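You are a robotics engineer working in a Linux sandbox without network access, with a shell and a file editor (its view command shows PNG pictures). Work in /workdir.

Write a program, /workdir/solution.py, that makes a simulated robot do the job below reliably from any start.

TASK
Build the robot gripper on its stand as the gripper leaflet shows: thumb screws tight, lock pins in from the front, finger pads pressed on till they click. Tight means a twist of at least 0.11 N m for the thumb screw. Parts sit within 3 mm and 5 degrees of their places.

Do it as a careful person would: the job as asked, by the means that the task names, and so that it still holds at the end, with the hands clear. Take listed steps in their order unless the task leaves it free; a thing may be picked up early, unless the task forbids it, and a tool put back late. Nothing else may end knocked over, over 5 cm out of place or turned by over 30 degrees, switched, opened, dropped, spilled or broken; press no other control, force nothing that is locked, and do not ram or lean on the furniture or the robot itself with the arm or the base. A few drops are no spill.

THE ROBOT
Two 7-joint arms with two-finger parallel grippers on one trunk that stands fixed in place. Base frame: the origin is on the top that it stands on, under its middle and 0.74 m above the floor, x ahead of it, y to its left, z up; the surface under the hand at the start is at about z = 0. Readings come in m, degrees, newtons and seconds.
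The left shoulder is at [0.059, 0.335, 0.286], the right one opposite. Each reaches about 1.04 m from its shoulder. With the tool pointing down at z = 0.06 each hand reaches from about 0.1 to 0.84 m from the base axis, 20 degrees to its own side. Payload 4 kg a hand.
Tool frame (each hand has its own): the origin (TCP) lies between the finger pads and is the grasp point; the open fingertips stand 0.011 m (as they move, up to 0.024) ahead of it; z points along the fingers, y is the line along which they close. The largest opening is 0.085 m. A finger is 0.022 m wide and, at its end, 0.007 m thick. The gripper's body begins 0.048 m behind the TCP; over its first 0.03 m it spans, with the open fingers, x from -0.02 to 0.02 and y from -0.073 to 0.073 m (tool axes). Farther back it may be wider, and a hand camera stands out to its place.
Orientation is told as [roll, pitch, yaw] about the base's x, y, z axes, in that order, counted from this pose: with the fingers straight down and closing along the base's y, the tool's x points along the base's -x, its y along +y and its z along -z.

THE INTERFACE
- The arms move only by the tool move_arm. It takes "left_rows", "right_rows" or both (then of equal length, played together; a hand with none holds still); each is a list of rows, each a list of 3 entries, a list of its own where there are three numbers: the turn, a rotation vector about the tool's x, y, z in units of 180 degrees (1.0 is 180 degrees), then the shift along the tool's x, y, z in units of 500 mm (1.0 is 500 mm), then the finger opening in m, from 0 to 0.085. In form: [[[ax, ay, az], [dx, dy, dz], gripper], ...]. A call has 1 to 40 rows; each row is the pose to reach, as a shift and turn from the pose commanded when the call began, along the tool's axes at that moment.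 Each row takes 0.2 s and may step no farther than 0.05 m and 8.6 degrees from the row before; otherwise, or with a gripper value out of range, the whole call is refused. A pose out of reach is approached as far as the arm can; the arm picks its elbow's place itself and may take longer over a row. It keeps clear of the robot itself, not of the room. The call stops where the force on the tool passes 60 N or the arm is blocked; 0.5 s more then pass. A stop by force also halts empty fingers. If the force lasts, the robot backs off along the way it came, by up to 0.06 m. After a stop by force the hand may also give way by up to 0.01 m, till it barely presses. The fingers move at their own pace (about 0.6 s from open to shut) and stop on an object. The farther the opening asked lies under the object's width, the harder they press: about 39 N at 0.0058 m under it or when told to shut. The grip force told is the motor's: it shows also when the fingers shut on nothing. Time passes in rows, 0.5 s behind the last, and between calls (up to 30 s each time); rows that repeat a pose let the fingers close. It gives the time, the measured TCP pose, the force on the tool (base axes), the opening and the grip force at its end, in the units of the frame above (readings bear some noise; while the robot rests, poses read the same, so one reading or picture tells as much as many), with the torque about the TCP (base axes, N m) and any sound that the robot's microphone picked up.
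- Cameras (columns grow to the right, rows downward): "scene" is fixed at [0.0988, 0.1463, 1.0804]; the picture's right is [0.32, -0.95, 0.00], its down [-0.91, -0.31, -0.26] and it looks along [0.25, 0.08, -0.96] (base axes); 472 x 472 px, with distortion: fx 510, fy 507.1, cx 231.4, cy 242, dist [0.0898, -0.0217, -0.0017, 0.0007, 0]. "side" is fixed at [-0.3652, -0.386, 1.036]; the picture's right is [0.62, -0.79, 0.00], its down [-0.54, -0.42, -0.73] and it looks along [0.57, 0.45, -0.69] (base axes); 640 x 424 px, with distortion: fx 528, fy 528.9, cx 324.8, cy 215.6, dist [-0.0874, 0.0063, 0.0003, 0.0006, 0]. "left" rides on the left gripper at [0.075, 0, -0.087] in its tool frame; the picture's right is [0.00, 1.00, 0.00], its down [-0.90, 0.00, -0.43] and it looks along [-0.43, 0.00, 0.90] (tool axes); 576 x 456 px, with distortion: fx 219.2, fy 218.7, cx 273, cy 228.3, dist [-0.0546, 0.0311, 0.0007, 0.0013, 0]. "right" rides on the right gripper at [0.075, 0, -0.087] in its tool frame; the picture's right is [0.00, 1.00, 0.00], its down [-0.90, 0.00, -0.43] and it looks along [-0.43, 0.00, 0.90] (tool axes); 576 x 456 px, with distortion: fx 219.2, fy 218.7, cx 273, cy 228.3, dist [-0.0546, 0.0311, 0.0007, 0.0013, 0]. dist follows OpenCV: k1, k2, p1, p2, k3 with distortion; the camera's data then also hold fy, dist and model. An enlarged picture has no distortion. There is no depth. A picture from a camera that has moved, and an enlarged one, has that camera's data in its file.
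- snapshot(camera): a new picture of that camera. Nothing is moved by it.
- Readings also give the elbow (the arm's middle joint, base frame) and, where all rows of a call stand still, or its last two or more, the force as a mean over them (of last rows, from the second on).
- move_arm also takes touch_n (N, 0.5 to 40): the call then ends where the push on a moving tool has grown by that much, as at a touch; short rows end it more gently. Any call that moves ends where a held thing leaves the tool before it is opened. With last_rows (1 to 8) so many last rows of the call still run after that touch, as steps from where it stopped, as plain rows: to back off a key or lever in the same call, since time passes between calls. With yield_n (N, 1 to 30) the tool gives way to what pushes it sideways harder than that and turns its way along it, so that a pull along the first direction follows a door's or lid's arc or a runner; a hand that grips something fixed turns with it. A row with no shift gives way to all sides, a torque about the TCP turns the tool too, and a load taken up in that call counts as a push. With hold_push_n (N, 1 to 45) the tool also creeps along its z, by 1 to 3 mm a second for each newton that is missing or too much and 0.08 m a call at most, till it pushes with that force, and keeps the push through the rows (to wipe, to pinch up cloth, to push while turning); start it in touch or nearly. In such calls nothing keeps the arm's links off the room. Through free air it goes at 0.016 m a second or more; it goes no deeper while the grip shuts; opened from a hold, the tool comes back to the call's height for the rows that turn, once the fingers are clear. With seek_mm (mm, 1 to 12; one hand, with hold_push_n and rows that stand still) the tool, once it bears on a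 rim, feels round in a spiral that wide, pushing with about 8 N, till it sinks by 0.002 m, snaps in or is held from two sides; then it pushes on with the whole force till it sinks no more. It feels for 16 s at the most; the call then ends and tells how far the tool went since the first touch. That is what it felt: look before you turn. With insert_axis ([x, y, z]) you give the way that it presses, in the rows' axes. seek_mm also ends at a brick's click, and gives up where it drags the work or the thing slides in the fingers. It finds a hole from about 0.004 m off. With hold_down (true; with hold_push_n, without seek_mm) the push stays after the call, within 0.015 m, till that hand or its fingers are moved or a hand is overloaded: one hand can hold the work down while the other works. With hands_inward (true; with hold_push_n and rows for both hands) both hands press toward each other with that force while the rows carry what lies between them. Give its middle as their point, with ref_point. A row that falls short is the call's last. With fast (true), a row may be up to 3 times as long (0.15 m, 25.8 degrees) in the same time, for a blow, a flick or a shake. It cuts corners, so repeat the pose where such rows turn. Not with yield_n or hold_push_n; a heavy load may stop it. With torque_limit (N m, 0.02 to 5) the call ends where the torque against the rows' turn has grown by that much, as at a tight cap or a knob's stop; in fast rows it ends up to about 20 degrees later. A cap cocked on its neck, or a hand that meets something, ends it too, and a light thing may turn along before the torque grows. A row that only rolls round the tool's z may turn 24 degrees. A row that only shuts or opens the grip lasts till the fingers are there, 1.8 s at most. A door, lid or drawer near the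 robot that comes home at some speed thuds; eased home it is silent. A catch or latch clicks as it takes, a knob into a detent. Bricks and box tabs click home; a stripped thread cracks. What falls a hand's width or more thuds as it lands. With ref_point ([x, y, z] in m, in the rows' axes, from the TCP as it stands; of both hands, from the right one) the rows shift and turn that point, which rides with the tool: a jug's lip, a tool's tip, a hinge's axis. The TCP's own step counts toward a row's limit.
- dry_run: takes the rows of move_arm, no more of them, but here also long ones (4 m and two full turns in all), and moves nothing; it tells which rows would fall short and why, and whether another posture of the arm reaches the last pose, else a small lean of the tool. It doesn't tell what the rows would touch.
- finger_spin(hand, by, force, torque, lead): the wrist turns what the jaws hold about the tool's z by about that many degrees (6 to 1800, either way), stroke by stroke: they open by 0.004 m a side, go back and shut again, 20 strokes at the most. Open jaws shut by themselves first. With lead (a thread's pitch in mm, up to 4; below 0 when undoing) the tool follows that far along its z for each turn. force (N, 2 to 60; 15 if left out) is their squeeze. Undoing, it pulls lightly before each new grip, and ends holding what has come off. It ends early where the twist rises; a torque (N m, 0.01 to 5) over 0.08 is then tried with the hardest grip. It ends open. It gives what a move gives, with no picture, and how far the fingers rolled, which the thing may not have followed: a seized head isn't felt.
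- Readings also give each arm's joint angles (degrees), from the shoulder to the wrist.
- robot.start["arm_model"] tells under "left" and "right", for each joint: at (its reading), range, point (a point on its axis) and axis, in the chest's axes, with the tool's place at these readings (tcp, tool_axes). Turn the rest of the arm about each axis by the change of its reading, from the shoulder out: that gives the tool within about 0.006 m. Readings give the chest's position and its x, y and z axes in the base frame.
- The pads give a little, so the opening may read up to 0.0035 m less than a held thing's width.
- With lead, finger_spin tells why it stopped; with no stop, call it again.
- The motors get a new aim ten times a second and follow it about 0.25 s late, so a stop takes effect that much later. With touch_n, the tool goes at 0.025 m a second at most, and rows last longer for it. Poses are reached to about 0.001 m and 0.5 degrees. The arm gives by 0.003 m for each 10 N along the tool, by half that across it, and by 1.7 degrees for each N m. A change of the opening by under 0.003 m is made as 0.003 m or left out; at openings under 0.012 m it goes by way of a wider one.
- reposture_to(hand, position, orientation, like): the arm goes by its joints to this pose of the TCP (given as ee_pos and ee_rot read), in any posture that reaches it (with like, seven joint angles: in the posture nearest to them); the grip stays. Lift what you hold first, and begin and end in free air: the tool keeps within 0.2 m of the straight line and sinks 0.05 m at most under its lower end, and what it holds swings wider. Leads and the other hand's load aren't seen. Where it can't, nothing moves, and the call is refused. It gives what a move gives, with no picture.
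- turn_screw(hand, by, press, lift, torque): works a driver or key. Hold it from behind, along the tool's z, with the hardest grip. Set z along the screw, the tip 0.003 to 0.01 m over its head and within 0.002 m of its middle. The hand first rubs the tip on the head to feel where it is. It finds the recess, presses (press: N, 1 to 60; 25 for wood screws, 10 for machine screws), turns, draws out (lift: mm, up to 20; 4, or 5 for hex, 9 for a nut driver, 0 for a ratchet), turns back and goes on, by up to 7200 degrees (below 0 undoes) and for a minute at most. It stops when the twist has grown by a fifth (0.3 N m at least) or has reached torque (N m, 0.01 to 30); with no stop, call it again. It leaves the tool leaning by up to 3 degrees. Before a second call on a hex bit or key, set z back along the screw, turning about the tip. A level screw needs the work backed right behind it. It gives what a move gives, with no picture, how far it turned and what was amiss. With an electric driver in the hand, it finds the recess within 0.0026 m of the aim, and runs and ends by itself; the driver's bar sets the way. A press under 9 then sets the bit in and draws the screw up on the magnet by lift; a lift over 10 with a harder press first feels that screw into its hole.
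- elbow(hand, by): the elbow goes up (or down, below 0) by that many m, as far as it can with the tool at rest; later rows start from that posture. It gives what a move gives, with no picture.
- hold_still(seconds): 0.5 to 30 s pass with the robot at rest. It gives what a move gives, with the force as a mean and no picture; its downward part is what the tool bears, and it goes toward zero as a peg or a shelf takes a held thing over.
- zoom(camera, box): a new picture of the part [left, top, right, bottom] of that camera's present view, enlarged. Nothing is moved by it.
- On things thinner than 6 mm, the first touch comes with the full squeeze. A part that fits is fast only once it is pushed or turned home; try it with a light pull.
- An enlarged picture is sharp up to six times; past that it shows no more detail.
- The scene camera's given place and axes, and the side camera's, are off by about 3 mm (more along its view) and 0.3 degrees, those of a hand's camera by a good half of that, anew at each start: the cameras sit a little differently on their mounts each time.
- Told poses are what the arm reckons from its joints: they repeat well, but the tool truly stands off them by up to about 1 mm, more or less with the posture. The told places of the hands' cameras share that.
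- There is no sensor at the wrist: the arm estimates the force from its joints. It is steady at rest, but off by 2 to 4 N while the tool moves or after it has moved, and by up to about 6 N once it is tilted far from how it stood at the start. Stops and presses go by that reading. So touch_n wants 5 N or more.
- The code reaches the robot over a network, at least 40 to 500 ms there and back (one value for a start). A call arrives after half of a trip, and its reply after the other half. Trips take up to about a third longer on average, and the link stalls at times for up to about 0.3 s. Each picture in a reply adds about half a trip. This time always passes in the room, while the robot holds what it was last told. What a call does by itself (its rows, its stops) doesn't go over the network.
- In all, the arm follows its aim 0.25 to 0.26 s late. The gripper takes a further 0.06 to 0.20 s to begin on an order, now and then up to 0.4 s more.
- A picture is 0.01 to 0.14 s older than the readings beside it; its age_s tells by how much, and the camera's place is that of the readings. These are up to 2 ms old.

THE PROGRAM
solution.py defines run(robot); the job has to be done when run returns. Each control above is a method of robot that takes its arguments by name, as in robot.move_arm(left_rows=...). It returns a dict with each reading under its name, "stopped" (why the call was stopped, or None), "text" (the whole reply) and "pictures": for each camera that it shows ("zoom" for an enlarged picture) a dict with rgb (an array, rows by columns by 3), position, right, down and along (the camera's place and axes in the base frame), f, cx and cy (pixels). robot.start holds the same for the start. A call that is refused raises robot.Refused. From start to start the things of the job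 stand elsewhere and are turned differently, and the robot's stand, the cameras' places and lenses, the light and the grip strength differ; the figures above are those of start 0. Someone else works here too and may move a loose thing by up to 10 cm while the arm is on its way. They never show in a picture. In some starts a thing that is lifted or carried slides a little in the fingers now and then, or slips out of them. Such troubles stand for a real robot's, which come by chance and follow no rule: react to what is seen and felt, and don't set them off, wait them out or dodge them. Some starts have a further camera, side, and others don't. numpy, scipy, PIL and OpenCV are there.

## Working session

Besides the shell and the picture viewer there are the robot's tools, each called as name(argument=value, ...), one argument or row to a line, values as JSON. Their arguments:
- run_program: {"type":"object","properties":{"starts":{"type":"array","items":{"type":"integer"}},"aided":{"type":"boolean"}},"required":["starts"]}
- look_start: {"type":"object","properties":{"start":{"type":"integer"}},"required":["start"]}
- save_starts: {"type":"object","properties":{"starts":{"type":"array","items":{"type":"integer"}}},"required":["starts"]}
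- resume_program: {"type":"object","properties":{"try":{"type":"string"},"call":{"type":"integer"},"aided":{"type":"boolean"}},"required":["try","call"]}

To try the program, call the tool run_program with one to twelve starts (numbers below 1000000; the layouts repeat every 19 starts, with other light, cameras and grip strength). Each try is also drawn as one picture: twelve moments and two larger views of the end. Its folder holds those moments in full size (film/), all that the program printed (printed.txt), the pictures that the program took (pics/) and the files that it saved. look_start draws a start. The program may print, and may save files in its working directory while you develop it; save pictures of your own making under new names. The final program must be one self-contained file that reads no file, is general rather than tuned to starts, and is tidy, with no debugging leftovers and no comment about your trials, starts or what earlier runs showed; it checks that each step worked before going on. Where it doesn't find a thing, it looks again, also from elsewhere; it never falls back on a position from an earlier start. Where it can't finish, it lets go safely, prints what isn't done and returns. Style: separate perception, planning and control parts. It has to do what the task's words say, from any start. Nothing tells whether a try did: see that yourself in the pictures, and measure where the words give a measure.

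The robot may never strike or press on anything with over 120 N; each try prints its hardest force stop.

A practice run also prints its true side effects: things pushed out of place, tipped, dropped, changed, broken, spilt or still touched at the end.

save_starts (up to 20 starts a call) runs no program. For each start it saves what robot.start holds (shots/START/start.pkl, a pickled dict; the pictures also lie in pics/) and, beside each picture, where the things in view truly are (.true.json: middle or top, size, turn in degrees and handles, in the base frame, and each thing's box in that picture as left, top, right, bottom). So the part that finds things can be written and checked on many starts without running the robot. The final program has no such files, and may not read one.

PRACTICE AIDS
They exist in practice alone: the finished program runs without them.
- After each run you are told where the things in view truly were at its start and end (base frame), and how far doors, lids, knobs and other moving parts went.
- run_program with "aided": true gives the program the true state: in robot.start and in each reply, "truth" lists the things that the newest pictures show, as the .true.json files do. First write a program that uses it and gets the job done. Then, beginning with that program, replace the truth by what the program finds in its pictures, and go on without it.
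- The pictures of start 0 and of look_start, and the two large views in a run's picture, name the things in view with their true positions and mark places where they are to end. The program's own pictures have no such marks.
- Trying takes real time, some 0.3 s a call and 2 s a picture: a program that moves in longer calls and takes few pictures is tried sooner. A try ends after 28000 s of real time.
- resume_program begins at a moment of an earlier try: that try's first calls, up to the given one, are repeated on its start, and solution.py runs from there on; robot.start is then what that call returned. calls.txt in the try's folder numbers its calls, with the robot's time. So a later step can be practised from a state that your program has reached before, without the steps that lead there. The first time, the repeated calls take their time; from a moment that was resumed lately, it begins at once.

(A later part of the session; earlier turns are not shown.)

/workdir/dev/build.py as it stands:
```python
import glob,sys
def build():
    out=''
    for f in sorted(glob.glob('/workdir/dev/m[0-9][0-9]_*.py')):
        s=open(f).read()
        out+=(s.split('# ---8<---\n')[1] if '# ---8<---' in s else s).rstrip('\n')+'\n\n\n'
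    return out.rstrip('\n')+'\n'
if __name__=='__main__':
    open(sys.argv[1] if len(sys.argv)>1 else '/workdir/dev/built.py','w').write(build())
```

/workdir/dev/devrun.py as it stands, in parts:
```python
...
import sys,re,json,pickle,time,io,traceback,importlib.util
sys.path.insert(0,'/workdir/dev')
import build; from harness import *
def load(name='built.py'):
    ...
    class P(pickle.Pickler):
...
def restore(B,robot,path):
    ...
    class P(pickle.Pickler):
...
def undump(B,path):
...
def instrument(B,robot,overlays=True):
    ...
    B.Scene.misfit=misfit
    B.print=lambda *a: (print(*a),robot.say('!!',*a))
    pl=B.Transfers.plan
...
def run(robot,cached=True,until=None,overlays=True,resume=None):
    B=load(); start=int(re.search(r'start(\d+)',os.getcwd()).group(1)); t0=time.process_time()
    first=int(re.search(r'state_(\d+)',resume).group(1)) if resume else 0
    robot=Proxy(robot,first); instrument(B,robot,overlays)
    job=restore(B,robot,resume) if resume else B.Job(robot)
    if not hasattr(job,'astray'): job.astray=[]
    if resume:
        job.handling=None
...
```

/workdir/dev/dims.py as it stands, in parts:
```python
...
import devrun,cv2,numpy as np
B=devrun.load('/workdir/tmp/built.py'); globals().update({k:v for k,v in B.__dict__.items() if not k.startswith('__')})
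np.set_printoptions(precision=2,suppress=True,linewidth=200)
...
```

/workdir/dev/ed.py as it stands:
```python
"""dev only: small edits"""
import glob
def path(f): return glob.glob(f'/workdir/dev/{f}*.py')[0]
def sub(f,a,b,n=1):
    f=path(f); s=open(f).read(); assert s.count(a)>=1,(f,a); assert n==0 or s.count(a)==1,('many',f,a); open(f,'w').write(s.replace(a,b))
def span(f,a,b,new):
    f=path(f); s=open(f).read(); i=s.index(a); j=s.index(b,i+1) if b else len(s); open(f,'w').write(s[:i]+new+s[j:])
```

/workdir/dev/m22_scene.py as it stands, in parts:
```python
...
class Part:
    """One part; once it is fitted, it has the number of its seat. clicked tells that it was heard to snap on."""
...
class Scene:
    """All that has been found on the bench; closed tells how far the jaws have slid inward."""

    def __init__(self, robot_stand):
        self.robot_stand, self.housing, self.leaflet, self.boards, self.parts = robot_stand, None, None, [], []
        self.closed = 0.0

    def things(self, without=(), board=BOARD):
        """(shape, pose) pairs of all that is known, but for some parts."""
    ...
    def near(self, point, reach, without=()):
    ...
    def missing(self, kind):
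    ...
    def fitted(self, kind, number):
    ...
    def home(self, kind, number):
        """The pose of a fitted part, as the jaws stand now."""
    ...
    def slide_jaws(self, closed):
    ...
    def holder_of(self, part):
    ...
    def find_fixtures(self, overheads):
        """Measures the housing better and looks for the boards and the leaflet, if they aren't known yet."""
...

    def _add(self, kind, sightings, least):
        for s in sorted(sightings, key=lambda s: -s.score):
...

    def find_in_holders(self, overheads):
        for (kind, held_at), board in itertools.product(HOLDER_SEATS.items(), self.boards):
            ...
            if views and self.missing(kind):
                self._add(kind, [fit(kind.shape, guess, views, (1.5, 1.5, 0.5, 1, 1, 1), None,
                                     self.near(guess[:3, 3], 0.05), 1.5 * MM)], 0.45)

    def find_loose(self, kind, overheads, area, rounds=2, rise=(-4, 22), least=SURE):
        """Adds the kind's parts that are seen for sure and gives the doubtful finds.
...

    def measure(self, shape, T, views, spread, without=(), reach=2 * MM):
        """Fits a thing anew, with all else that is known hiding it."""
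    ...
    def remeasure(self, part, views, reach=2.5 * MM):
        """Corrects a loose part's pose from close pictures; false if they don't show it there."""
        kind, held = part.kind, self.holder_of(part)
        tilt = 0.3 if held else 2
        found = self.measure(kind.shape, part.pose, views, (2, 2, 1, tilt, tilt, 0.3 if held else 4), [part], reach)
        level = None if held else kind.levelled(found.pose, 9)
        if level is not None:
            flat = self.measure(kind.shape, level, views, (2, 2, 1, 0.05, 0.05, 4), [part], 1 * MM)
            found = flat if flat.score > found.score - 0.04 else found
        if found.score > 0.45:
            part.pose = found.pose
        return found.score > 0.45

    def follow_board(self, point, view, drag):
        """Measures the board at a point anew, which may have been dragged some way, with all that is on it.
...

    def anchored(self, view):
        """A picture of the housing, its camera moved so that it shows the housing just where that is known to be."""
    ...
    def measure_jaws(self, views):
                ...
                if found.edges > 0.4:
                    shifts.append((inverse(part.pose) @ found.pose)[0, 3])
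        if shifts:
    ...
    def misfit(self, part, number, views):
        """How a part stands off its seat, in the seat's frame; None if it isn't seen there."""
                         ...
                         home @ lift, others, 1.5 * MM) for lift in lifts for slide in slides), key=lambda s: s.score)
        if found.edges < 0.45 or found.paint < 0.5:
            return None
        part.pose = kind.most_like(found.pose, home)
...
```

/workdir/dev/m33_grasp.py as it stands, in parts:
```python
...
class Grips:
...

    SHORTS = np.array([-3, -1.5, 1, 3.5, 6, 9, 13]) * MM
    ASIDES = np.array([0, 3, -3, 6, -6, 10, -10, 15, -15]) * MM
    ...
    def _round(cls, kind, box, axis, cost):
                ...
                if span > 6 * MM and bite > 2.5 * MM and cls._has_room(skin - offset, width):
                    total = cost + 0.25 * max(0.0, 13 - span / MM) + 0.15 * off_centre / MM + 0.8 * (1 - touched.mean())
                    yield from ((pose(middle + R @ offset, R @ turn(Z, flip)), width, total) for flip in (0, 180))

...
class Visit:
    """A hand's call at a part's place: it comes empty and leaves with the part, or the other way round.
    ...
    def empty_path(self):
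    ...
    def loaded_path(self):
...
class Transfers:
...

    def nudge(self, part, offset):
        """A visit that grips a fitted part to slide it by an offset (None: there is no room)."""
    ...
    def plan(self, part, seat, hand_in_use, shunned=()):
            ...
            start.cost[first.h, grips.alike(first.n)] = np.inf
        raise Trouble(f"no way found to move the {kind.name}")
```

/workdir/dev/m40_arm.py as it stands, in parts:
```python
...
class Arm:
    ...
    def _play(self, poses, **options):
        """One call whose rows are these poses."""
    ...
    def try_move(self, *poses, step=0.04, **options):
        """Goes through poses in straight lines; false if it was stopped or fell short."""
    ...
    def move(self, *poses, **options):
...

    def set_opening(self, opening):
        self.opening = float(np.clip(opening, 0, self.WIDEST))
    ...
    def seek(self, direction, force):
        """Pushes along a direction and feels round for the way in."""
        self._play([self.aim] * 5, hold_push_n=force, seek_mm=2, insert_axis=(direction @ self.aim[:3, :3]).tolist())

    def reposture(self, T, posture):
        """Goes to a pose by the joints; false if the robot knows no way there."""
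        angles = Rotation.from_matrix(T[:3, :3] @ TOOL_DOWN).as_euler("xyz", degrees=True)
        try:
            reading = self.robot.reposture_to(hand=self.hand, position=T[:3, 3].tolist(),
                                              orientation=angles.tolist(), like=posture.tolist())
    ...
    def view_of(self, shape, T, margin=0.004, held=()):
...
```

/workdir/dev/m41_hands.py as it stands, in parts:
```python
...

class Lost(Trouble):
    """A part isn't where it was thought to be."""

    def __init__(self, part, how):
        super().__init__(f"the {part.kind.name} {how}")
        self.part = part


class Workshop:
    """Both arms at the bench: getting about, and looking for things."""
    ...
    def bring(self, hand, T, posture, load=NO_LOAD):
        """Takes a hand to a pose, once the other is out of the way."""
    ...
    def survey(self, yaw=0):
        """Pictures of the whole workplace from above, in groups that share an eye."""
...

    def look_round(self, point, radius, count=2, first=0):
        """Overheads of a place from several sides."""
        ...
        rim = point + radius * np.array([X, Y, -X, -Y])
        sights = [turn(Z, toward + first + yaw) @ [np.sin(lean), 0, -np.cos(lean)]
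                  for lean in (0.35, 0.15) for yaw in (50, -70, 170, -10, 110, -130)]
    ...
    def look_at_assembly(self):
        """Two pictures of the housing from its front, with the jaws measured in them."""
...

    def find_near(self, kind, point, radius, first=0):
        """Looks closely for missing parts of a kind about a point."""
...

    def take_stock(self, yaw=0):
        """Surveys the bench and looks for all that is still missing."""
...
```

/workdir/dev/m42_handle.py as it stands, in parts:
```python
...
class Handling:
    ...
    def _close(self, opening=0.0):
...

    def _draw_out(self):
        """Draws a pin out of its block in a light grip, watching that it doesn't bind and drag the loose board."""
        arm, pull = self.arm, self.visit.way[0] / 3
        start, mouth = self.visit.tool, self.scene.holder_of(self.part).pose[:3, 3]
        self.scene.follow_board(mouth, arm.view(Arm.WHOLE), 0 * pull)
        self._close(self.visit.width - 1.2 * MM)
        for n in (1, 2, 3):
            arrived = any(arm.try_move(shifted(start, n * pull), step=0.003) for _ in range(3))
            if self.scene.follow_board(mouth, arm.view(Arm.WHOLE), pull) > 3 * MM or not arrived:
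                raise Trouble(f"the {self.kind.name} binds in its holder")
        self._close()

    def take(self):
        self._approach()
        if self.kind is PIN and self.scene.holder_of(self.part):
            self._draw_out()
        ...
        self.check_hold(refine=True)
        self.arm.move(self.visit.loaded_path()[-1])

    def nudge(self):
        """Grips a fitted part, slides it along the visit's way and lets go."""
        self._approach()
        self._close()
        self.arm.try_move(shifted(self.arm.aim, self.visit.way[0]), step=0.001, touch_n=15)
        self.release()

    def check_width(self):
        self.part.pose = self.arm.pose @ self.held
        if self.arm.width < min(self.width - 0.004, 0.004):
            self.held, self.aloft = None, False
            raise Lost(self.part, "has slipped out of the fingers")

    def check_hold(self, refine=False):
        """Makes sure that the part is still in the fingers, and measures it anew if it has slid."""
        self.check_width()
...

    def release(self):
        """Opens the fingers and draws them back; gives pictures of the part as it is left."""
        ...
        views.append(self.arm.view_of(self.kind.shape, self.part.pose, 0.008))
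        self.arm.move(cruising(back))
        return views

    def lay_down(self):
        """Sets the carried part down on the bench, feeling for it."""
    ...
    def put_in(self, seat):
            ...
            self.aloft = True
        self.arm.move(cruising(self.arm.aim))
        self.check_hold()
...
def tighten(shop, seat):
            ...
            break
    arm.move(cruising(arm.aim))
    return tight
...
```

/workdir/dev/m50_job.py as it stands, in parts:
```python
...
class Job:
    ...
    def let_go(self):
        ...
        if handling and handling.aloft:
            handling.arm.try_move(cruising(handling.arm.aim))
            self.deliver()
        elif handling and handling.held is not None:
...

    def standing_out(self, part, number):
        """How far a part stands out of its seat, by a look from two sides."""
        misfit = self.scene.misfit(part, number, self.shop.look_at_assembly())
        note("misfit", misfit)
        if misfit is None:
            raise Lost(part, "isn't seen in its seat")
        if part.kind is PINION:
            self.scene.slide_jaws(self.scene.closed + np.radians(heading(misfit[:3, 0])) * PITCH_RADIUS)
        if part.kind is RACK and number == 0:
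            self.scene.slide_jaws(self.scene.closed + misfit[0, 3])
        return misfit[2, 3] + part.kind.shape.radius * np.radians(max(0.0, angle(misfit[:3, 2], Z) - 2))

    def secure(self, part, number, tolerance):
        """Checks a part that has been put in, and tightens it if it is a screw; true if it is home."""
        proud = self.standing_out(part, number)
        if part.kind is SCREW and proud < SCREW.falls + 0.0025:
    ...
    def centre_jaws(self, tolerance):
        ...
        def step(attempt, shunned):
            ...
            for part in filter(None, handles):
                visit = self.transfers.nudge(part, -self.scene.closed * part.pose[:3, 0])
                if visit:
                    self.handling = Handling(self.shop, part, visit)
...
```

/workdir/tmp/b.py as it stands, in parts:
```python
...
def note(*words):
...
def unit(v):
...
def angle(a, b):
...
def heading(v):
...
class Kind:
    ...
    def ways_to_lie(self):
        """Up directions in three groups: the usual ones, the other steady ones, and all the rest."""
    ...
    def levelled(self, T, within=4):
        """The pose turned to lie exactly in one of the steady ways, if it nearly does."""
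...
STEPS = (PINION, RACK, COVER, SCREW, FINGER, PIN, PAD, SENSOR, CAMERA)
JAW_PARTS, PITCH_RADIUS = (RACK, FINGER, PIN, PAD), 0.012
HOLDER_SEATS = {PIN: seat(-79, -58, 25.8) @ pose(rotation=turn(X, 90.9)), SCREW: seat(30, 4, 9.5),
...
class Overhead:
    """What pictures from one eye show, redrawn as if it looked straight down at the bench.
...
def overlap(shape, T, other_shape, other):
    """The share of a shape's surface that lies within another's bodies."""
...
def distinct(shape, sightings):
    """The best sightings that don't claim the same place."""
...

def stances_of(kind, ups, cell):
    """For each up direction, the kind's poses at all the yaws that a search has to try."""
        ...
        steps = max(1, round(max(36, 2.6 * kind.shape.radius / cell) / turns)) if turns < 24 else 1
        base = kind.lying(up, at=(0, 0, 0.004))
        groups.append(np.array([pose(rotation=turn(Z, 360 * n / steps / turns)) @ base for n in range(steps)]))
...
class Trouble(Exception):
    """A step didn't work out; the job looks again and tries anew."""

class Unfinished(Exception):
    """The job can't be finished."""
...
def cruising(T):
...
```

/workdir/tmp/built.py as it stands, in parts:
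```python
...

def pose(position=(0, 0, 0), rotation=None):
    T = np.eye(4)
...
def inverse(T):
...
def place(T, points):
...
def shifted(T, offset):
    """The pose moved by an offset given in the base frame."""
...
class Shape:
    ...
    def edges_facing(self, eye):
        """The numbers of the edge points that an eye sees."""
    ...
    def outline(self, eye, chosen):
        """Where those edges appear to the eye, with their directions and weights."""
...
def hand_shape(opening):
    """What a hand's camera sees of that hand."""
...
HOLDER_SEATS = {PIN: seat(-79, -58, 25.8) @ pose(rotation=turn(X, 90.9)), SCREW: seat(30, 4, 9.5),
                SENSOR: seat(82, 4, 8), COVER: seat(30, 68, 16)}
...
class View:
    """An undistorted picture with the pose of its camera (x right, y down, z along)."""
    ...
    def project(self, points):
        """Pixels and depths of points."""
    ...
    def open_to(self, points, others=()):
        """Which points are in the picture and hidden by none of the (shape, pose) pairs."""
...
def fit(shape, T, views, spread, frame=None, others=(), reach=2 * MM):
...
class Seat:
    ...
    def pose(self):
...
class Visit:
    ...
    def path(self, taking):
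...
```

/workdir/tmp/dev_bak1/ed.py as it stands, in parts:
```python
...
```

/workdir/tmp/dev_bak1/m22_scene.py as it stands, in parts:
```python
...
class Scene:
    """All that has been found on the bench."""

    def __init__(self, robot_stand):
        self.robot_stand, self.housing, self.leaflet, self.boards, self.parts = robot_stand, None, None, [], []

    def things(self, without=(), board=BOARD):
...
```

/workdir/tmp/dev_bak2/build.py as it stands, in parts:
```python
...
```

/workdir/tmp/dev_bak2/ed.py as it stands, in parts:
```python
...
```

View /workdir/tmp/a.png

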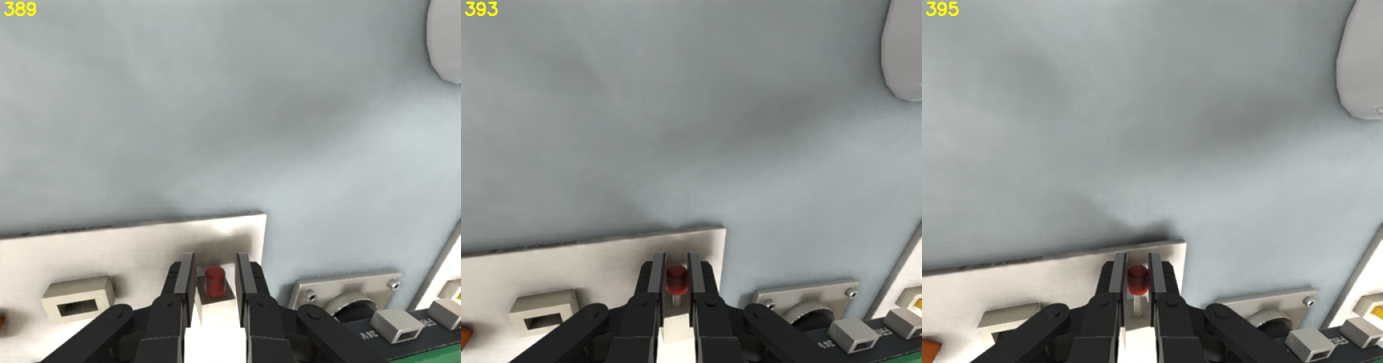

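```bash
cd /workdir; cat > dev/off.py <<'EOF'
"""dev only: rebuilds views of a run offline"""
import sys; sys.path.insert(0,'/workdir/dev')
import devrun,glob,re,os,json,cv2,numpy as np
from devrun import fmt
B=devrun.load('/workdir/tmp/built.py')
class Run:
    def __init__(s,run):
        s.d=f'/workdir/runs/{run}'; s.log=open(s.d+'/log.txt').read()
        s.calls=[int(m) for m in re.findall(r'^#(\d+) zoom',s.log,re.M)]
        s.fs=sorted(glob.glob(s.d+'/pics/*_zoom.png'),key=lambda f:int(os.path.basename(f).split('_')[0]))[-len(s.calls):]
    def job(s,n):
        k=max(int(re.search(r'state_(\d+)',f).group(1)) for f in glob.glob(s.d+'/state_*.pkl') if int(re.search(r'state_(\d+)',f).group(1))<=n)
        return devrun.restore(B,None,f'{s.d}/state_{k}.pkl')
    def view(s,n,job=None):
        job=job or s.job(n); f=s.fs[s.calls.index(n)]; j=json.load(open(f[:-4]+'.json')); rgb=cv2.imread(f)[...,::-1].copy()
        told=B.pose(j['position'],np.array([j['right'],j['down'],j['along']]).T)
        best=None
        for m in re.finditer(r'^#(\d+) \w+ ([lr]) .*?> (\S+) (\S+) (\S+) \| (\S+) (\S+) (\S+) F .*? w([\d.]+)',s.log,re.M):
            if int(m.group(1))>n: break
            v=list(map(float,m.groups()[2:])); T=B.pose(np.array(v[:3])/1000,B.Rotation.from_euler('xyz',v[3:6],degrees=True).as_matrix()@B.TOOL_DOWN)
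            if np.linalg.norm((T@B.NOMINAL_MOUNT)[:3,3]-told[:3,3])<0.006: best=(m.group(2),T,v[6]/1000)
        arm=job.shop.arms['left' if best[0]=='l' else 'right']
        v=B.View(dict(rgb=rgb,f=j['f'],cx=j['cx'],cy=j['cy']),best[1]@arm.mount,[(B.hand_shape(best[2]),best[1])]); v.rgb=rgb; v.n=n; v.tool=best[1]; return v
def draw(v,things,colours=((255,0,255),(0,255,0),(0,255,255))):
    im=v.rgb[...,::-1].copy()
    for k,(shape,T) in enumerate(things):
        eye=B.place(B.inverse(T),v.eye); p,a,w=shape.outline(eye,shape.edges_facing(eye)); P=B.place(T,p); P=P[v.open_to(P)]
        for q in v.project(P)[0]: cv2.circle(im,(int(q[0]*16),int(q[1]*16)),13,colours[k%len(colours)],-1,cv2.LINE_AA,4)
    return im
def show(ims,cols=3,k=.75):
    ims=[cv2.resize(i,None,fx=k,fy=k,interpolation=cv2.INTER_AREA) for i in ims]
    h=max(i.shape[0] for i in ims);w=max(i.shape[1] for i in ims); cols=min(cols,len(ims))
    M=np.zeros((h*((len(ims)+cols-1)//cols),w*cols,3),np.uint8)
    for k,i in enumerate(ims): M[k//cols*h:k//cols*h+i.shape[0],k%cols*w:k%cols*w+i.shape[1]]=i
    cv2.imwrite('/workdir/tmp/a.png',M)
EOF
cat > tmp/t1.py <<'EOF'
import sys; sys.path.insert(0,'/workdir/dev')
from off import *
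r=Run('027_start4'); job=r.job(389); sc=job.scene; b=sc.boards[0]; mouth=(b@B.HOLDER_SEATS[B.PIN])[:3,3]; pull=(b@B.HOLDER_SEATS[B.PIN])[:3,2]*0.011
ims=[]
for n in (389,393,395):
    v=r.view(n,job)
    for sh in (0,.5,1):
        f=B.fit(B.BOARD,B.shifted(b,pull*sh),[v],(3,3,.1,.02,.02,2),B.pose(mouth),(),.003)
        print(n,sh,round(f.edges,2),round(f.paint,2),round(f.seen,2),round(f.score,2),(B.place(f.pose@B.inverse(b),mouth)-mouth)*1000)
    ims.append(draw(v,[(B.BOARD,b),(B.CRADLE,b)]))
show(ims,3,.8)
EOF
python tmp/t1.py
```

```text
389 0 0.72 1.0 0.31 0.44 [-1.7763  0.4772 -0.0149]
389 0.5 0.82 1.0 0.31 0.5 [-1.9129  0.4511 -0.1094]
389 1 0.82 1.0 0.31 0.5 [-1.8848  0.4755 -0.1929]
393 0 0.82 1.0 0.27 0.47 [-2.5418  0.1412 -0.0136]
393 0.5 0.82 1.0 0.27 0.46 [-2.6161  0.1592 -0.0902]
393 1 0.82 1.0 0.27 0.46 [-2.6161  0.2582 -0.1758]
395 0 0.81 0.5 0.28 0.31 [-1.3735  0.2474 -0.0256]
395 0.5 0.8 0.5 0.28 0.3 [-1.3342  0.2438 -0.1077]
395 1 0.68 0.6 0.28 0.3 [-2.1374 -0.2892 -0.1875]
```

View /workdir/tmp/a.png

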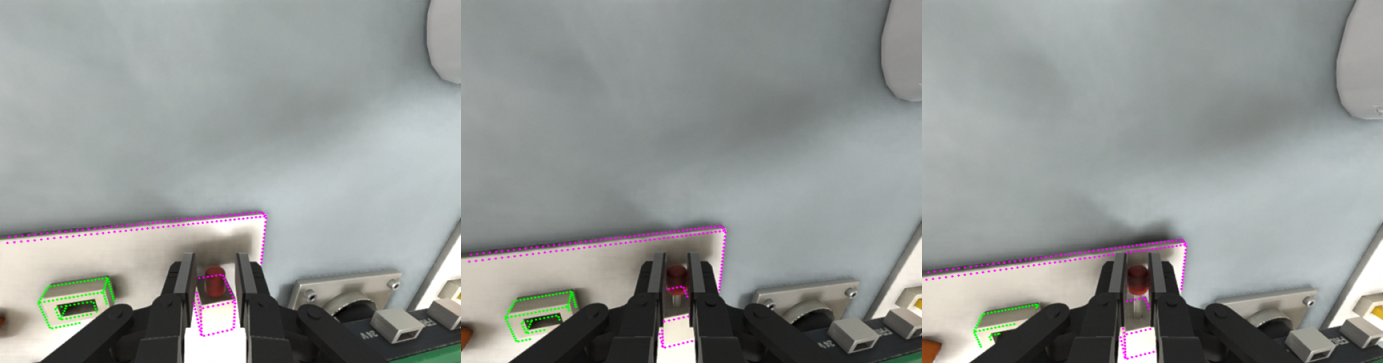

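```bash
cd /workdir; cat > tmp/e2.py <<'EOF'
import sys; sys.path.insert(0,'/workdir/dev')
from ed import *
# A: seek leaves an unknown aim
sub('m40','''        """Pushes along a direction and feels round for the way in."""
        self._play([self.aim] * 5, hold_push_n=force, seek_mm=2, insert_axis=(direction @ self.aim[:3, :3]).tolist())
''','''        """Pushes along a direction and feels round for the way in.

        A closing touch makes the measured pose the commanded one again.
        """
        self._play([self.aim] * 5, hold_push_n=force, seek_mm=2, insert_axis=(direction @ self.aim[:3, :3]).tolist())
        if not self.reading["stopped"]:
            self.try_move(shifted(self.aim, 0.006 * direction), step=0.001, touch_n=3)
''')
# B: rising
sub('m40','''    def set_opening(self''','''    def rise(self):
        """Goes straight up to the height for travel, or as high as the arm gets."""
        if not self.try_move(cruising(self.aim)) and self.reading["stopped"]:
            raise Trouble(f"the {self.hand} hand was stopped on its way up ({self.reading['stopped']})")

    def set_opening(self''')
sub('m42','self.arm.move(self.visit.loaded_path()[-1])','self.arm.rise()')
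sub('m42','self.arm.move(cruising(back))','self.arm.rise()')
sub('m42','self.arm.move(cruising(self.arm.aim))','self.arm.rise()')
sub('m42','    arm.move(cruising(arm.aim))','    arm.rise()')
# D: deeper grips
sub('m33','SHORTS = np.array([-3, -1.5, 1,','SHORTS = np.array([-5, -3, -1.5, 1,')
sub('m33','''                    total = cost + 0.25 * max(0.0, 13 - span / MM) + 0.15 * off_centre / MM + 0.8 * (1 - touched.mean())
''','''                    total = (cost + 0.25 * max(0.0, 13 - span / MM) + 0.15 * off_centre / MM
                             + 0.8 * (1 - touched.mean()) + 0.2 * max(0.0, 12 - (tip - ahead.min()) / MM))
''')
# E
sub('m50','''            handling.arm.try_move(cruising(handling.arm.aim))
''','''            handling.check_width()
            handling.arm.rise()
''')
# pin
span('m42','    def _draw_out','    def take','''    def _draw_out(self):
        """Draws a pin out of its block in a light grip, watching that it doesn't bind and drag the loose board."""
        arm, start, way = self.arm, self.visit.tool, self.visit.way[0]
        mouth = self.scene.holder_of(self.part).pose[:3, 3]
        self._close(self.visit.width - 1.2 * MM)
        arm.try_move(shifted(start, way / 2), step=0.003)
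        if self.scene.board_drag(mouth, arm.view(Arm.WHOLE), way / 2) > 0.008:
            arm.try_move(start, step=0.003, touch_n=8)
            self.check_width()
            raise Trouble(f"the {self.kind.name} binds in its holder")
        if not any(arm.try_move(shifted(start, way), step=0.003) for _ in range(3)):
            raise Trouble(f"the {self.kind.name} doesn't come out of its holder")
        self._close()

''')
span('m22','    def follow_board','    def anchored','''    def board_drag(self, point, view, drag):
        """How far the board at a point has gone along with a drag."""
        board = min(self.boards, key=lambda T: np.linalg.norm(T[:3, 3] - point))
        fits = [fit(BOARD, shifted(board, drag * share), [view], (3, 3, 0.1, 0.02, 0.02, 2), pose(point), (), 3 * MM)
                for share in (0, 0.5, 1)]
        best = max(fits, key=lambda s: s.edges + 0.15 * (s is fits[0]))
        return (place(best.pose @ inverse(board), point) - point) @ unit(drag)

''')
span('m22','        kind, held = part.kind, self.holder_of(part)','        if found.score > 0.45:','''        kind, held = part.kind, self.holder_of(part)
        found = self.measure(kind.shape, part.pose, views, (2, 2, 1, 2, 2, 4), [part], reach)
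        level = kind.levelled(found.pose, 9)
        if held:
            straight = self.measure(kind.shape, part.pose, views, (2, 2, 1, 0.3, 0.3, 0.3), [part], reach)
            found = straight if straight.score > found.score - 0.1 else found
        elif level is not None:
            flat = self.measure(kind.shape, level, views, (2, 2, 1, 0.05, 0.05, 4), [part], 1 * MM)
            found = flat if flat.score > found.score - 0.04 else found
''')
# jaws measured at the middle
sub('m22','shifts.append((inverse(part.pose) @ found.pose)[0, 3])','shifts.append((place(found.pose, part.kind.shape.middle) - part.middle) @ part.pose[:3, 0])')
# G: nudge
span('m42','    def nudge','    def check_width','''    def nudge(self):
        """Grips a fitted part, slides it along the visit's way and lets go."""
        arm, visit = self.arm, self.visit
        self.shop.bring(visit.hand, visit.empty_path()[1], visit.posture)
        arm.set_opening(visit.opening)
        arm.move(visit.empty_path()[0])
        seen = arm.view_of(SEAT_FRAME, self.part.pose)
        visit.part_pose = seen.camera @ inverse(self.scene.anchored(seen).camera) @ visit.part_pose
        arm.move(visit.tool @ pose((0, 0, -0.03)))
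        arm.move(visit.tool, step=0.004, touch_n=8)
        arm.set_opening(0)
        arm.try_move(shifted(arm.aim, visit.way[0]), step=0.001, touch_n=15)
        self._back_off()

''')
span('m42','    def release','    def lay_down','''    def _back_off(self):
        """Opens the fingers and draws them back and up; gives pictures of the part as it is left."""
        self.arm.set_opening(self.visit.opening)
        views = [self.arm.view_of(self.kind.shape, self.part.pose)]
        back = self.arm.aim @ pose((0, 0, -Visit.BACK))
        self.arm.move(self.arm.aim @ pose((0, 0, -0.02)), step=0.01)
        self.arm.move(back)
        views.append(self.arm.view_of(self.kind.shape, self.part.pose, 0.008))
        self.arm.rise()
        return views

    def release(self):
        self.part.pose, self.held, self.aloft = self.arm.pose @ self.held, None, False
        return self._back_off()

''')
sub('m50','''                visit = self.transfers.nudge(part, -self.scene.closed * part.pose[:3, 0])
''','''                slide = self.scene.closed + np.sign(self.scene.closed) * BACKLASH / 2
                visit = self.transfers.nudge(part, -slide * part.pose[:3, 0])
''')
sub('m12','JAW_PARTS, PITCH_RADIUS = (RACK, FINGER, PIN, PAD), 0.012','JAW_PARTS, PITCH_RADIUS, BACKLASH = (RACK, FINGER, PIN, PAD), 0.012, 0.001')
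# C: wrong tooth
sub('m50','''        return misfit[2, 3] + part.kind.shape.radius * np.radians(max(0.0, angle(misfit[:3, 2], Z) - 2))
''','''        elif part.kind is RACK and abs(misfit[0, 3]) > 0.003:
            raise Trouble("the racks don't mesh evenly")
        return misfit[2, 3] + part.kind.shape.radius * np.radians(max(0.0, angle(misfit[:3, 2], Z) - 2))
''')
EOF
python tmp/e2.py
```

```text
(no output)
```

```bash
cd /workdir; cat > tmp/e3.py <<'EOF'
import sys; sys.path.insert(0,'/workdir/dev')
from ed import *
span('m50','    def standing_out','    def secure','''    def standing_out(self, part, number):
        """How far a part stands out of its seat, by a look from two sides; a rack in the wrong tooth counts so too."""
        misfit = self.scene.misfit(part, number, self.shop.look_at_assembly())
        note("misfit", misfit)
        if misfit is None:
            raise Lost(part, "isn't seen in its seat")
        if part.kind is PINION:
            self.scene.slide_jaws(self.scene.closed + np.radians(heading(misfit[:3, 0])) * PITCH_RADIUS)
        if part.kind is RACK and number == 0:
            self.scene.slide_jaws(self.scene.closed + misfit[0, 3])
        elif part.kind is RACK and abs(misfit[0, 3]) > 0.0032:
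            return abs(misfit[0, 3])
        return misfit[2, 3] + part.kind.shape.radius * np.radians(max(0.0, angle(misfit[:3, 2], Z) - 2))

''')
sub('m22','''        self.closed = 0.0

''','''        self.closed, self.refuted = 0.0, []

''')
sub('m22','''    """All that has been found on the bench; closed tells how far the jaws have slid inward."""
''','''    """All that has been found on the bench.

    closed tells how far the jaws have slid inward; refuted holds the parts that weren't where they seemed to be.
    """
''')
span('m22','    def _add','    def find_in_holders','''    def forget(self, part):
        self.parts = [other for other in self.parts if other is not part]
        self.refuted.append(part)

    def accept(self, kind, sightings, least):
        """Adds the best sightings as missing parts; one counts less where such a part has been refuted."""
        def merit(s):
            middle = place(s.pose, kind.shape.middle)
            return s.score - 0.1 * sum(part.kind is kind and np.linalg.norm(part.middle - middle) < 0.015
                                       for part in self.refuted)

        for s in sorted(sightings, key=merit, reverse=True):
            free = all(overlap(kind.shape, s.pose, part.kind.shape, part.pose) < 0.15 for part in self.parts)
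            if merit(s) > least and free and self.missing(kind):
                self.parts.append(Part(kind, s.pose))
                note("found", kind.name, s.score, s.pose)

''')
sub('m22','''                self._add(kind, [fit(kind.shape, guess, views, (1.5, 1.5, 0.5, 1, 1, 1), None,
                                     self.near(guess[:3, 3], 0.05), 1.5 * MM)], 0.45)
''','''                self.accept(kind, [fit(kind.shape, guess, views, (1.5, 1.5, 0.5, 1, 1, 1), None,
                                       self.near(guess[:3, 3], 0.05), 1.5 * MM)], 0.45)

    def find_in_seats(self, kind, views):
        for number in range(len(kind.seats)):
            part = Part(kind, self.home(kind, number))
            if self.missing(kind) and not self.fitted(kind, number) and self.misfit(part, number, views) is not None:
                self.parts.append(part)
''')
span('m22','    def find_loose','    def measure(','''    def find_loose(self, kind, overheads, area, rounds=2, on_housing=False):
        """Adds the kind's parts that are seen for sure and gives the doubtful finds.

        The first round tries the usual ways to lie, the second all steady ones, the third any way.
        """
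        doubtful, level = [], HOUSING_TOP if on_housing else 0.004
        for ups in kind.ways_to_lie[:rounds]:
            if ups and self.missing(kind):
                others = [(shape, T) for shape, T in self.things(board=HOLDERS)
                          if not (on_housing and shape in (HOUSING, COVER.shape))]
                found = search(kind.shape, stances_of(kind, ups, overheads[0].cell, level), overheads, area,
                               self.missing(kind) + 1, others, (-14 if on_housing else -4, 22), 5)
                self.accept(kind, found, SURE)
                doubtful += found
        return [s for s in distinct(kind.shape, doubtful) if all(s.pose is not part.pose for part in self.parts)]

''')
sub('m21','def stances_of(kind, ups, cell):','def stances_of(kind, ups, cell, level):')
sub('m21','at=(0, 0, 0.004)','at=(0, 0, level)')
span('m41','    def find_near',None,'''    def find_near(self, kind, point, radius):
        """Looks closely for missing parts of a kind about a point; gives the doubtful finds."""
        overheads = self.look_round(np.r_[point[:2], 0.02], radius + kind.shape.radius)
        area = point[:2], np.full(2, radius)
        return self.scene.find_loose(kind, overheads, area, 3 if radius < 0.05 else 2) if overheads else []

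    def find_on_housing(self, kind):
        """Looks for missing parts of a kind in their seats and lying on the housing; gives the doubtful finds."""
        self.scene.find_in_seats(kind, self.look_at_assembly())
        point = self.scene.housing[:3, 3]
        overheads = self.look_round(point, 0.08 + kind.shape.radius) if self.scene.missing(kind) else []
        area = point[:2], np.array([0.045, 0.08])
        return self.scene.find_loose(kind, overheads, area, 3, True) if overheads else []

    def follow_up(self, kind, leads):
        """Looks closely at the best leads; gives the finds that remain doubtful."""
        doubtful = []
        for lead in leads[:3]:
            if self.scene.missing(kind) and lead.score > 0.22:
                doubtful += self.find_near(kind, place(lead.pose, kind.shape.middle), 0.025)
        return doubtful

    def take_stock(self, yaw=0, earlier=None):
        """Surveys the bench and looks for all that is still missing; earlier holds doubtful finds by kind."""
        groups = self.survey(yaw)
        self.scene.find_fixtures([Overhead(views, 3 * MM) for views in groups])
        overheads = [Overhead(views, MM) for views in groups]
        self.scene.find_in_holders(overheads)
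        leads = {kind: self.scene.find_loose(kind, overheads, self.scene.area)
                 for kind in (COVER, PAD, SENSOR, PIN, PINION, CAMERA, FINGER, RACK, SCREW)}
        for kind in leads:
            self.scene.accept(kind, self.follow_up(kind, leads[kind]) + (earlier or {}).get(kind, []), 0.48)

    def find_again(self, part):
        """Forgets where a part was and looks for it: about that place, at the housing, then on the whole bench."""
        kind, point, doubtful = part.kind, part.middle, []
        self.scene.forget(part)
        places = [lambda: self.follow_up(kind, self.find_near(kind, point, 0.12)), lambda: self.find_on_housing(kind)]
        for look in places[::-1] if np.linalg.norm((point - self.scene.housing[:3, 3])[:2]) < 0.07 else places:
            doubtful += look() if self.scene.missing(kind) else []
        if self.scene.missing(kind):
            self.take_stock(180, {kind: doubtful})
''')
sub('m41','def look_round(self, point, radius, count=2, first=0):','def look_round(self, point, radius, count=2):')
sub('m41','toward + first + yaw','toward + yaw')
sub('m33','''        raise Trouble(f"no way found to move the {kind.name}")''','''        raise Lost(part, "can't be gripped as it seems to lie")''')
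sub('m41','''class Lost(Trouble):
    """A part isn't where it was thought to be."""

    def __init__(self, part, how):
        super().__init__(f"the {part.kind.name} {how}")
        self.part = part


''','')
sub('m31','''class Unfinished''','''class Lost(Trouble):
    """A part isn't where it was thought to be."""

    def __init__(self, part, how):
        super().__init__(f"the {part.kind.name} {how}")
        self.part = part


class Unfinished''')
sub('m22','''        if found.edges < 0.45 or found.paint < 0.5:
''','''        note("seated", kind.name, found.edges, found.paint, found.seen)
        if found.edges < 0.45 or found.paint < 0.5:
''')
EOF
python tmp/e3.py; cat > tmp/t2.py <<'EOF'
import sys; sys.path.insert(0,'/workdir/dev')
from off import *
import collections
res=collections.defaultdict(list); got=[]
B.note=lambda *w: got.append(w)
for s in (0,1,3,4,5):
    for f in sorted(glob.glob(f'/workdir/runs/027_start{s}/dump/*misfit*')):
        d=devrun.undump(B,f); sc=d['scene']; part=d['part']; sc.refuted=[]
        got.clear(); sc.misfit(part,d['number'],d['views']); res[part.kind.name,'true'].append(got[0][2:4])
        part.number=d['number']
        nxt=[(k,n) for k in B.STEPS for n in range(len(k.seats)) if not sc.fitted(k,n)]
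        for k,n in nxt[:1]:
            got.clear(); sc.misfit(B.Part(k,sc.home(k,n)),n,d['views']); res[k.name,'empty'].append(got[0][2:4])
for k in sorted(res): print(k,' '.join(f'{e:.2f}/{p:.1f}' for e,p in sorted(res[k])))
EOF
python tmp/t2.py
```

```text
('cover', 'empty') 0.59/0.0 0.70/0.0 0.73/0.0 0.73/0.0 0.80/0.0
('cover', 'true') 0.82/1.0 0.87/1.0 0.88/1.0 0.90/1.0 0.92/1.0
('finger', 'empty') 0.16/0.7 0.16/0.8 0.16/0.8 0.17/0.7 0.17/0.7 0.18/0.8 0.18/0.6 0.18/0.6 0.18/0.8 0.19/0.7 0.19/0.7 0.20/0.7 0.20/0.8 0.21/0.5 0.21/0.6
('finger', 'true') 0.73/1.0 0.74/1.0 0.76/1.0 0.77/1.0 0.77/1.0 0.78/1.0 0.78/1.0 0.79/1.0 0.79/1.0 0.80/1.0
('finger pad', 'empty') 0.06/0.0 0.07/0.0 0.07/0.0 0.08/0.0 0.08/0.0 0.08/0.0 0.08/0.0 0.08/0.0 0.08/0.0 0.10/0.0
('finger pad', 'true') 0.83/0.9 0.83/0.9 0.83/0.9 0.84/0.9 0.86/0.9 0.86/0.9 0.88/0.9 0.89/0.9 0.89/0.9 0.89/0.9
('lock pin', 'empty') 0.19/0.2 0.19/0.2 0.20/0.2 0.20/0.2 0.22/0.2 0.23/0.1 0.23/0.2 0.26/0.1 0.28/0.1 0.30/0.1
('lock pin', 'true') 0.76/0.9 0.76/1.0 0.79/0.9 0.80/0.9 0.80/1.0 0.82/0.9 0.84/1.0 0.85/0.9 0.87/1.0 0.88/0.9
('pinion', 'true') 0.75/1.0 0.77/1.0 0.80/1.0 0.80/1.0 0.82/1.0
('rack', 'empty') 0.27/1.0 0.28/1.0 0.28/1.0 0.29/1.0 0.29/1.0 0.29/0.9 0.29/1.0 0.29/1.0 0.30/1.0 0.31/1.0
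('rack', 'true') 0.78/1.0 0.79/1.0 0.79/1.0 0.79/1.0 0.80/1.0 0.81/1.0 0.83/1.0 0.83/1.0 0.85/1.0 0.86/1.0
('sensor', 'empty') 0.18/0.2 0.18/0.2 0.19/0.2 0.20/0.2 0.20/0.2 0.25/0.2 0.25/0.2 0.26/0.2 0.26/0.2 0.27/0.2
('sensor', 'true') 0.75/1.0 0.75/0.9 0.76/1.0 0.76/0.9 0.77/0.9 0.78/1.0 0.78/0.9 0.78/0.9 0.78/1.0 0.80/1.0
('thumb screw', 'empty') 0.19/0.1 0.21/0.0 0.21/0.1 0.21/0.0 0.21/0.0 0.22/0.1 0.23/0.0 0.24/0.1 0.25/0.0 0.27/0.1 0.27/0.3 0.28/0.0 0.28/0.1 0.28/0.0 0.29/0.1
('thumb screw', 'true') 0.75/0.9 0.78/1.0 0.79/0.9 0.80/0.9 0.80/0.9 0.81/0.8 0.81/0.9 0.81/1.0 0.82/0.9 0.82/0.9 0.82/0.9 0.83/0.9 0.83/0.9 0.83/0.9 0.84/1.0 0.85/0.9 0.85/1.0 0.85/0.9 0.86/0.9 0.86/1.0
('wrist camera', 'empty') 0.38/0.6 0.40/0.6 0.41/0.8 0.42/0.5 0.43/0.6
('wrist camera', 'true') 0.83/0.9 0.83/0.9 0.83/0.9 0.85/0.9
```

```bash
cd /workdir; python - <<'EOF'
import sys; sys.path.insert(0,'/workdir/dev')
from ed import *
sub('m22','if found.edges < 0.45 or found.paint < 0.5:','if found.edges < 0.55 or found.paint < 0.5:')
s=open('dev/devrun.py').read()
s=s.replace("    if not hasattr(job,'astray'): job.astray=[]\n","    if not hasattr(job.scene,'refuted'): job.scene.refuted=[]\n")
s=s.replace("    B.print=lambda *a: (print(*a),robot.say('!!',*a))","    B.print=lambda *a: (print(*[re.sub(r'; the commanded pose.*?one','',x) for x in a]),robot.say('!!',*a))")
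open('dev/devrun.py','w').write(s)
s=open('dev/lg').read().replace("\\* [^l]","\\* [^ls]|  \\* seek"); open('dev/lg','w').write(s)
EOF
rm -rf runs/00* runs/01[0-8]*
```

```text
(no output)
```

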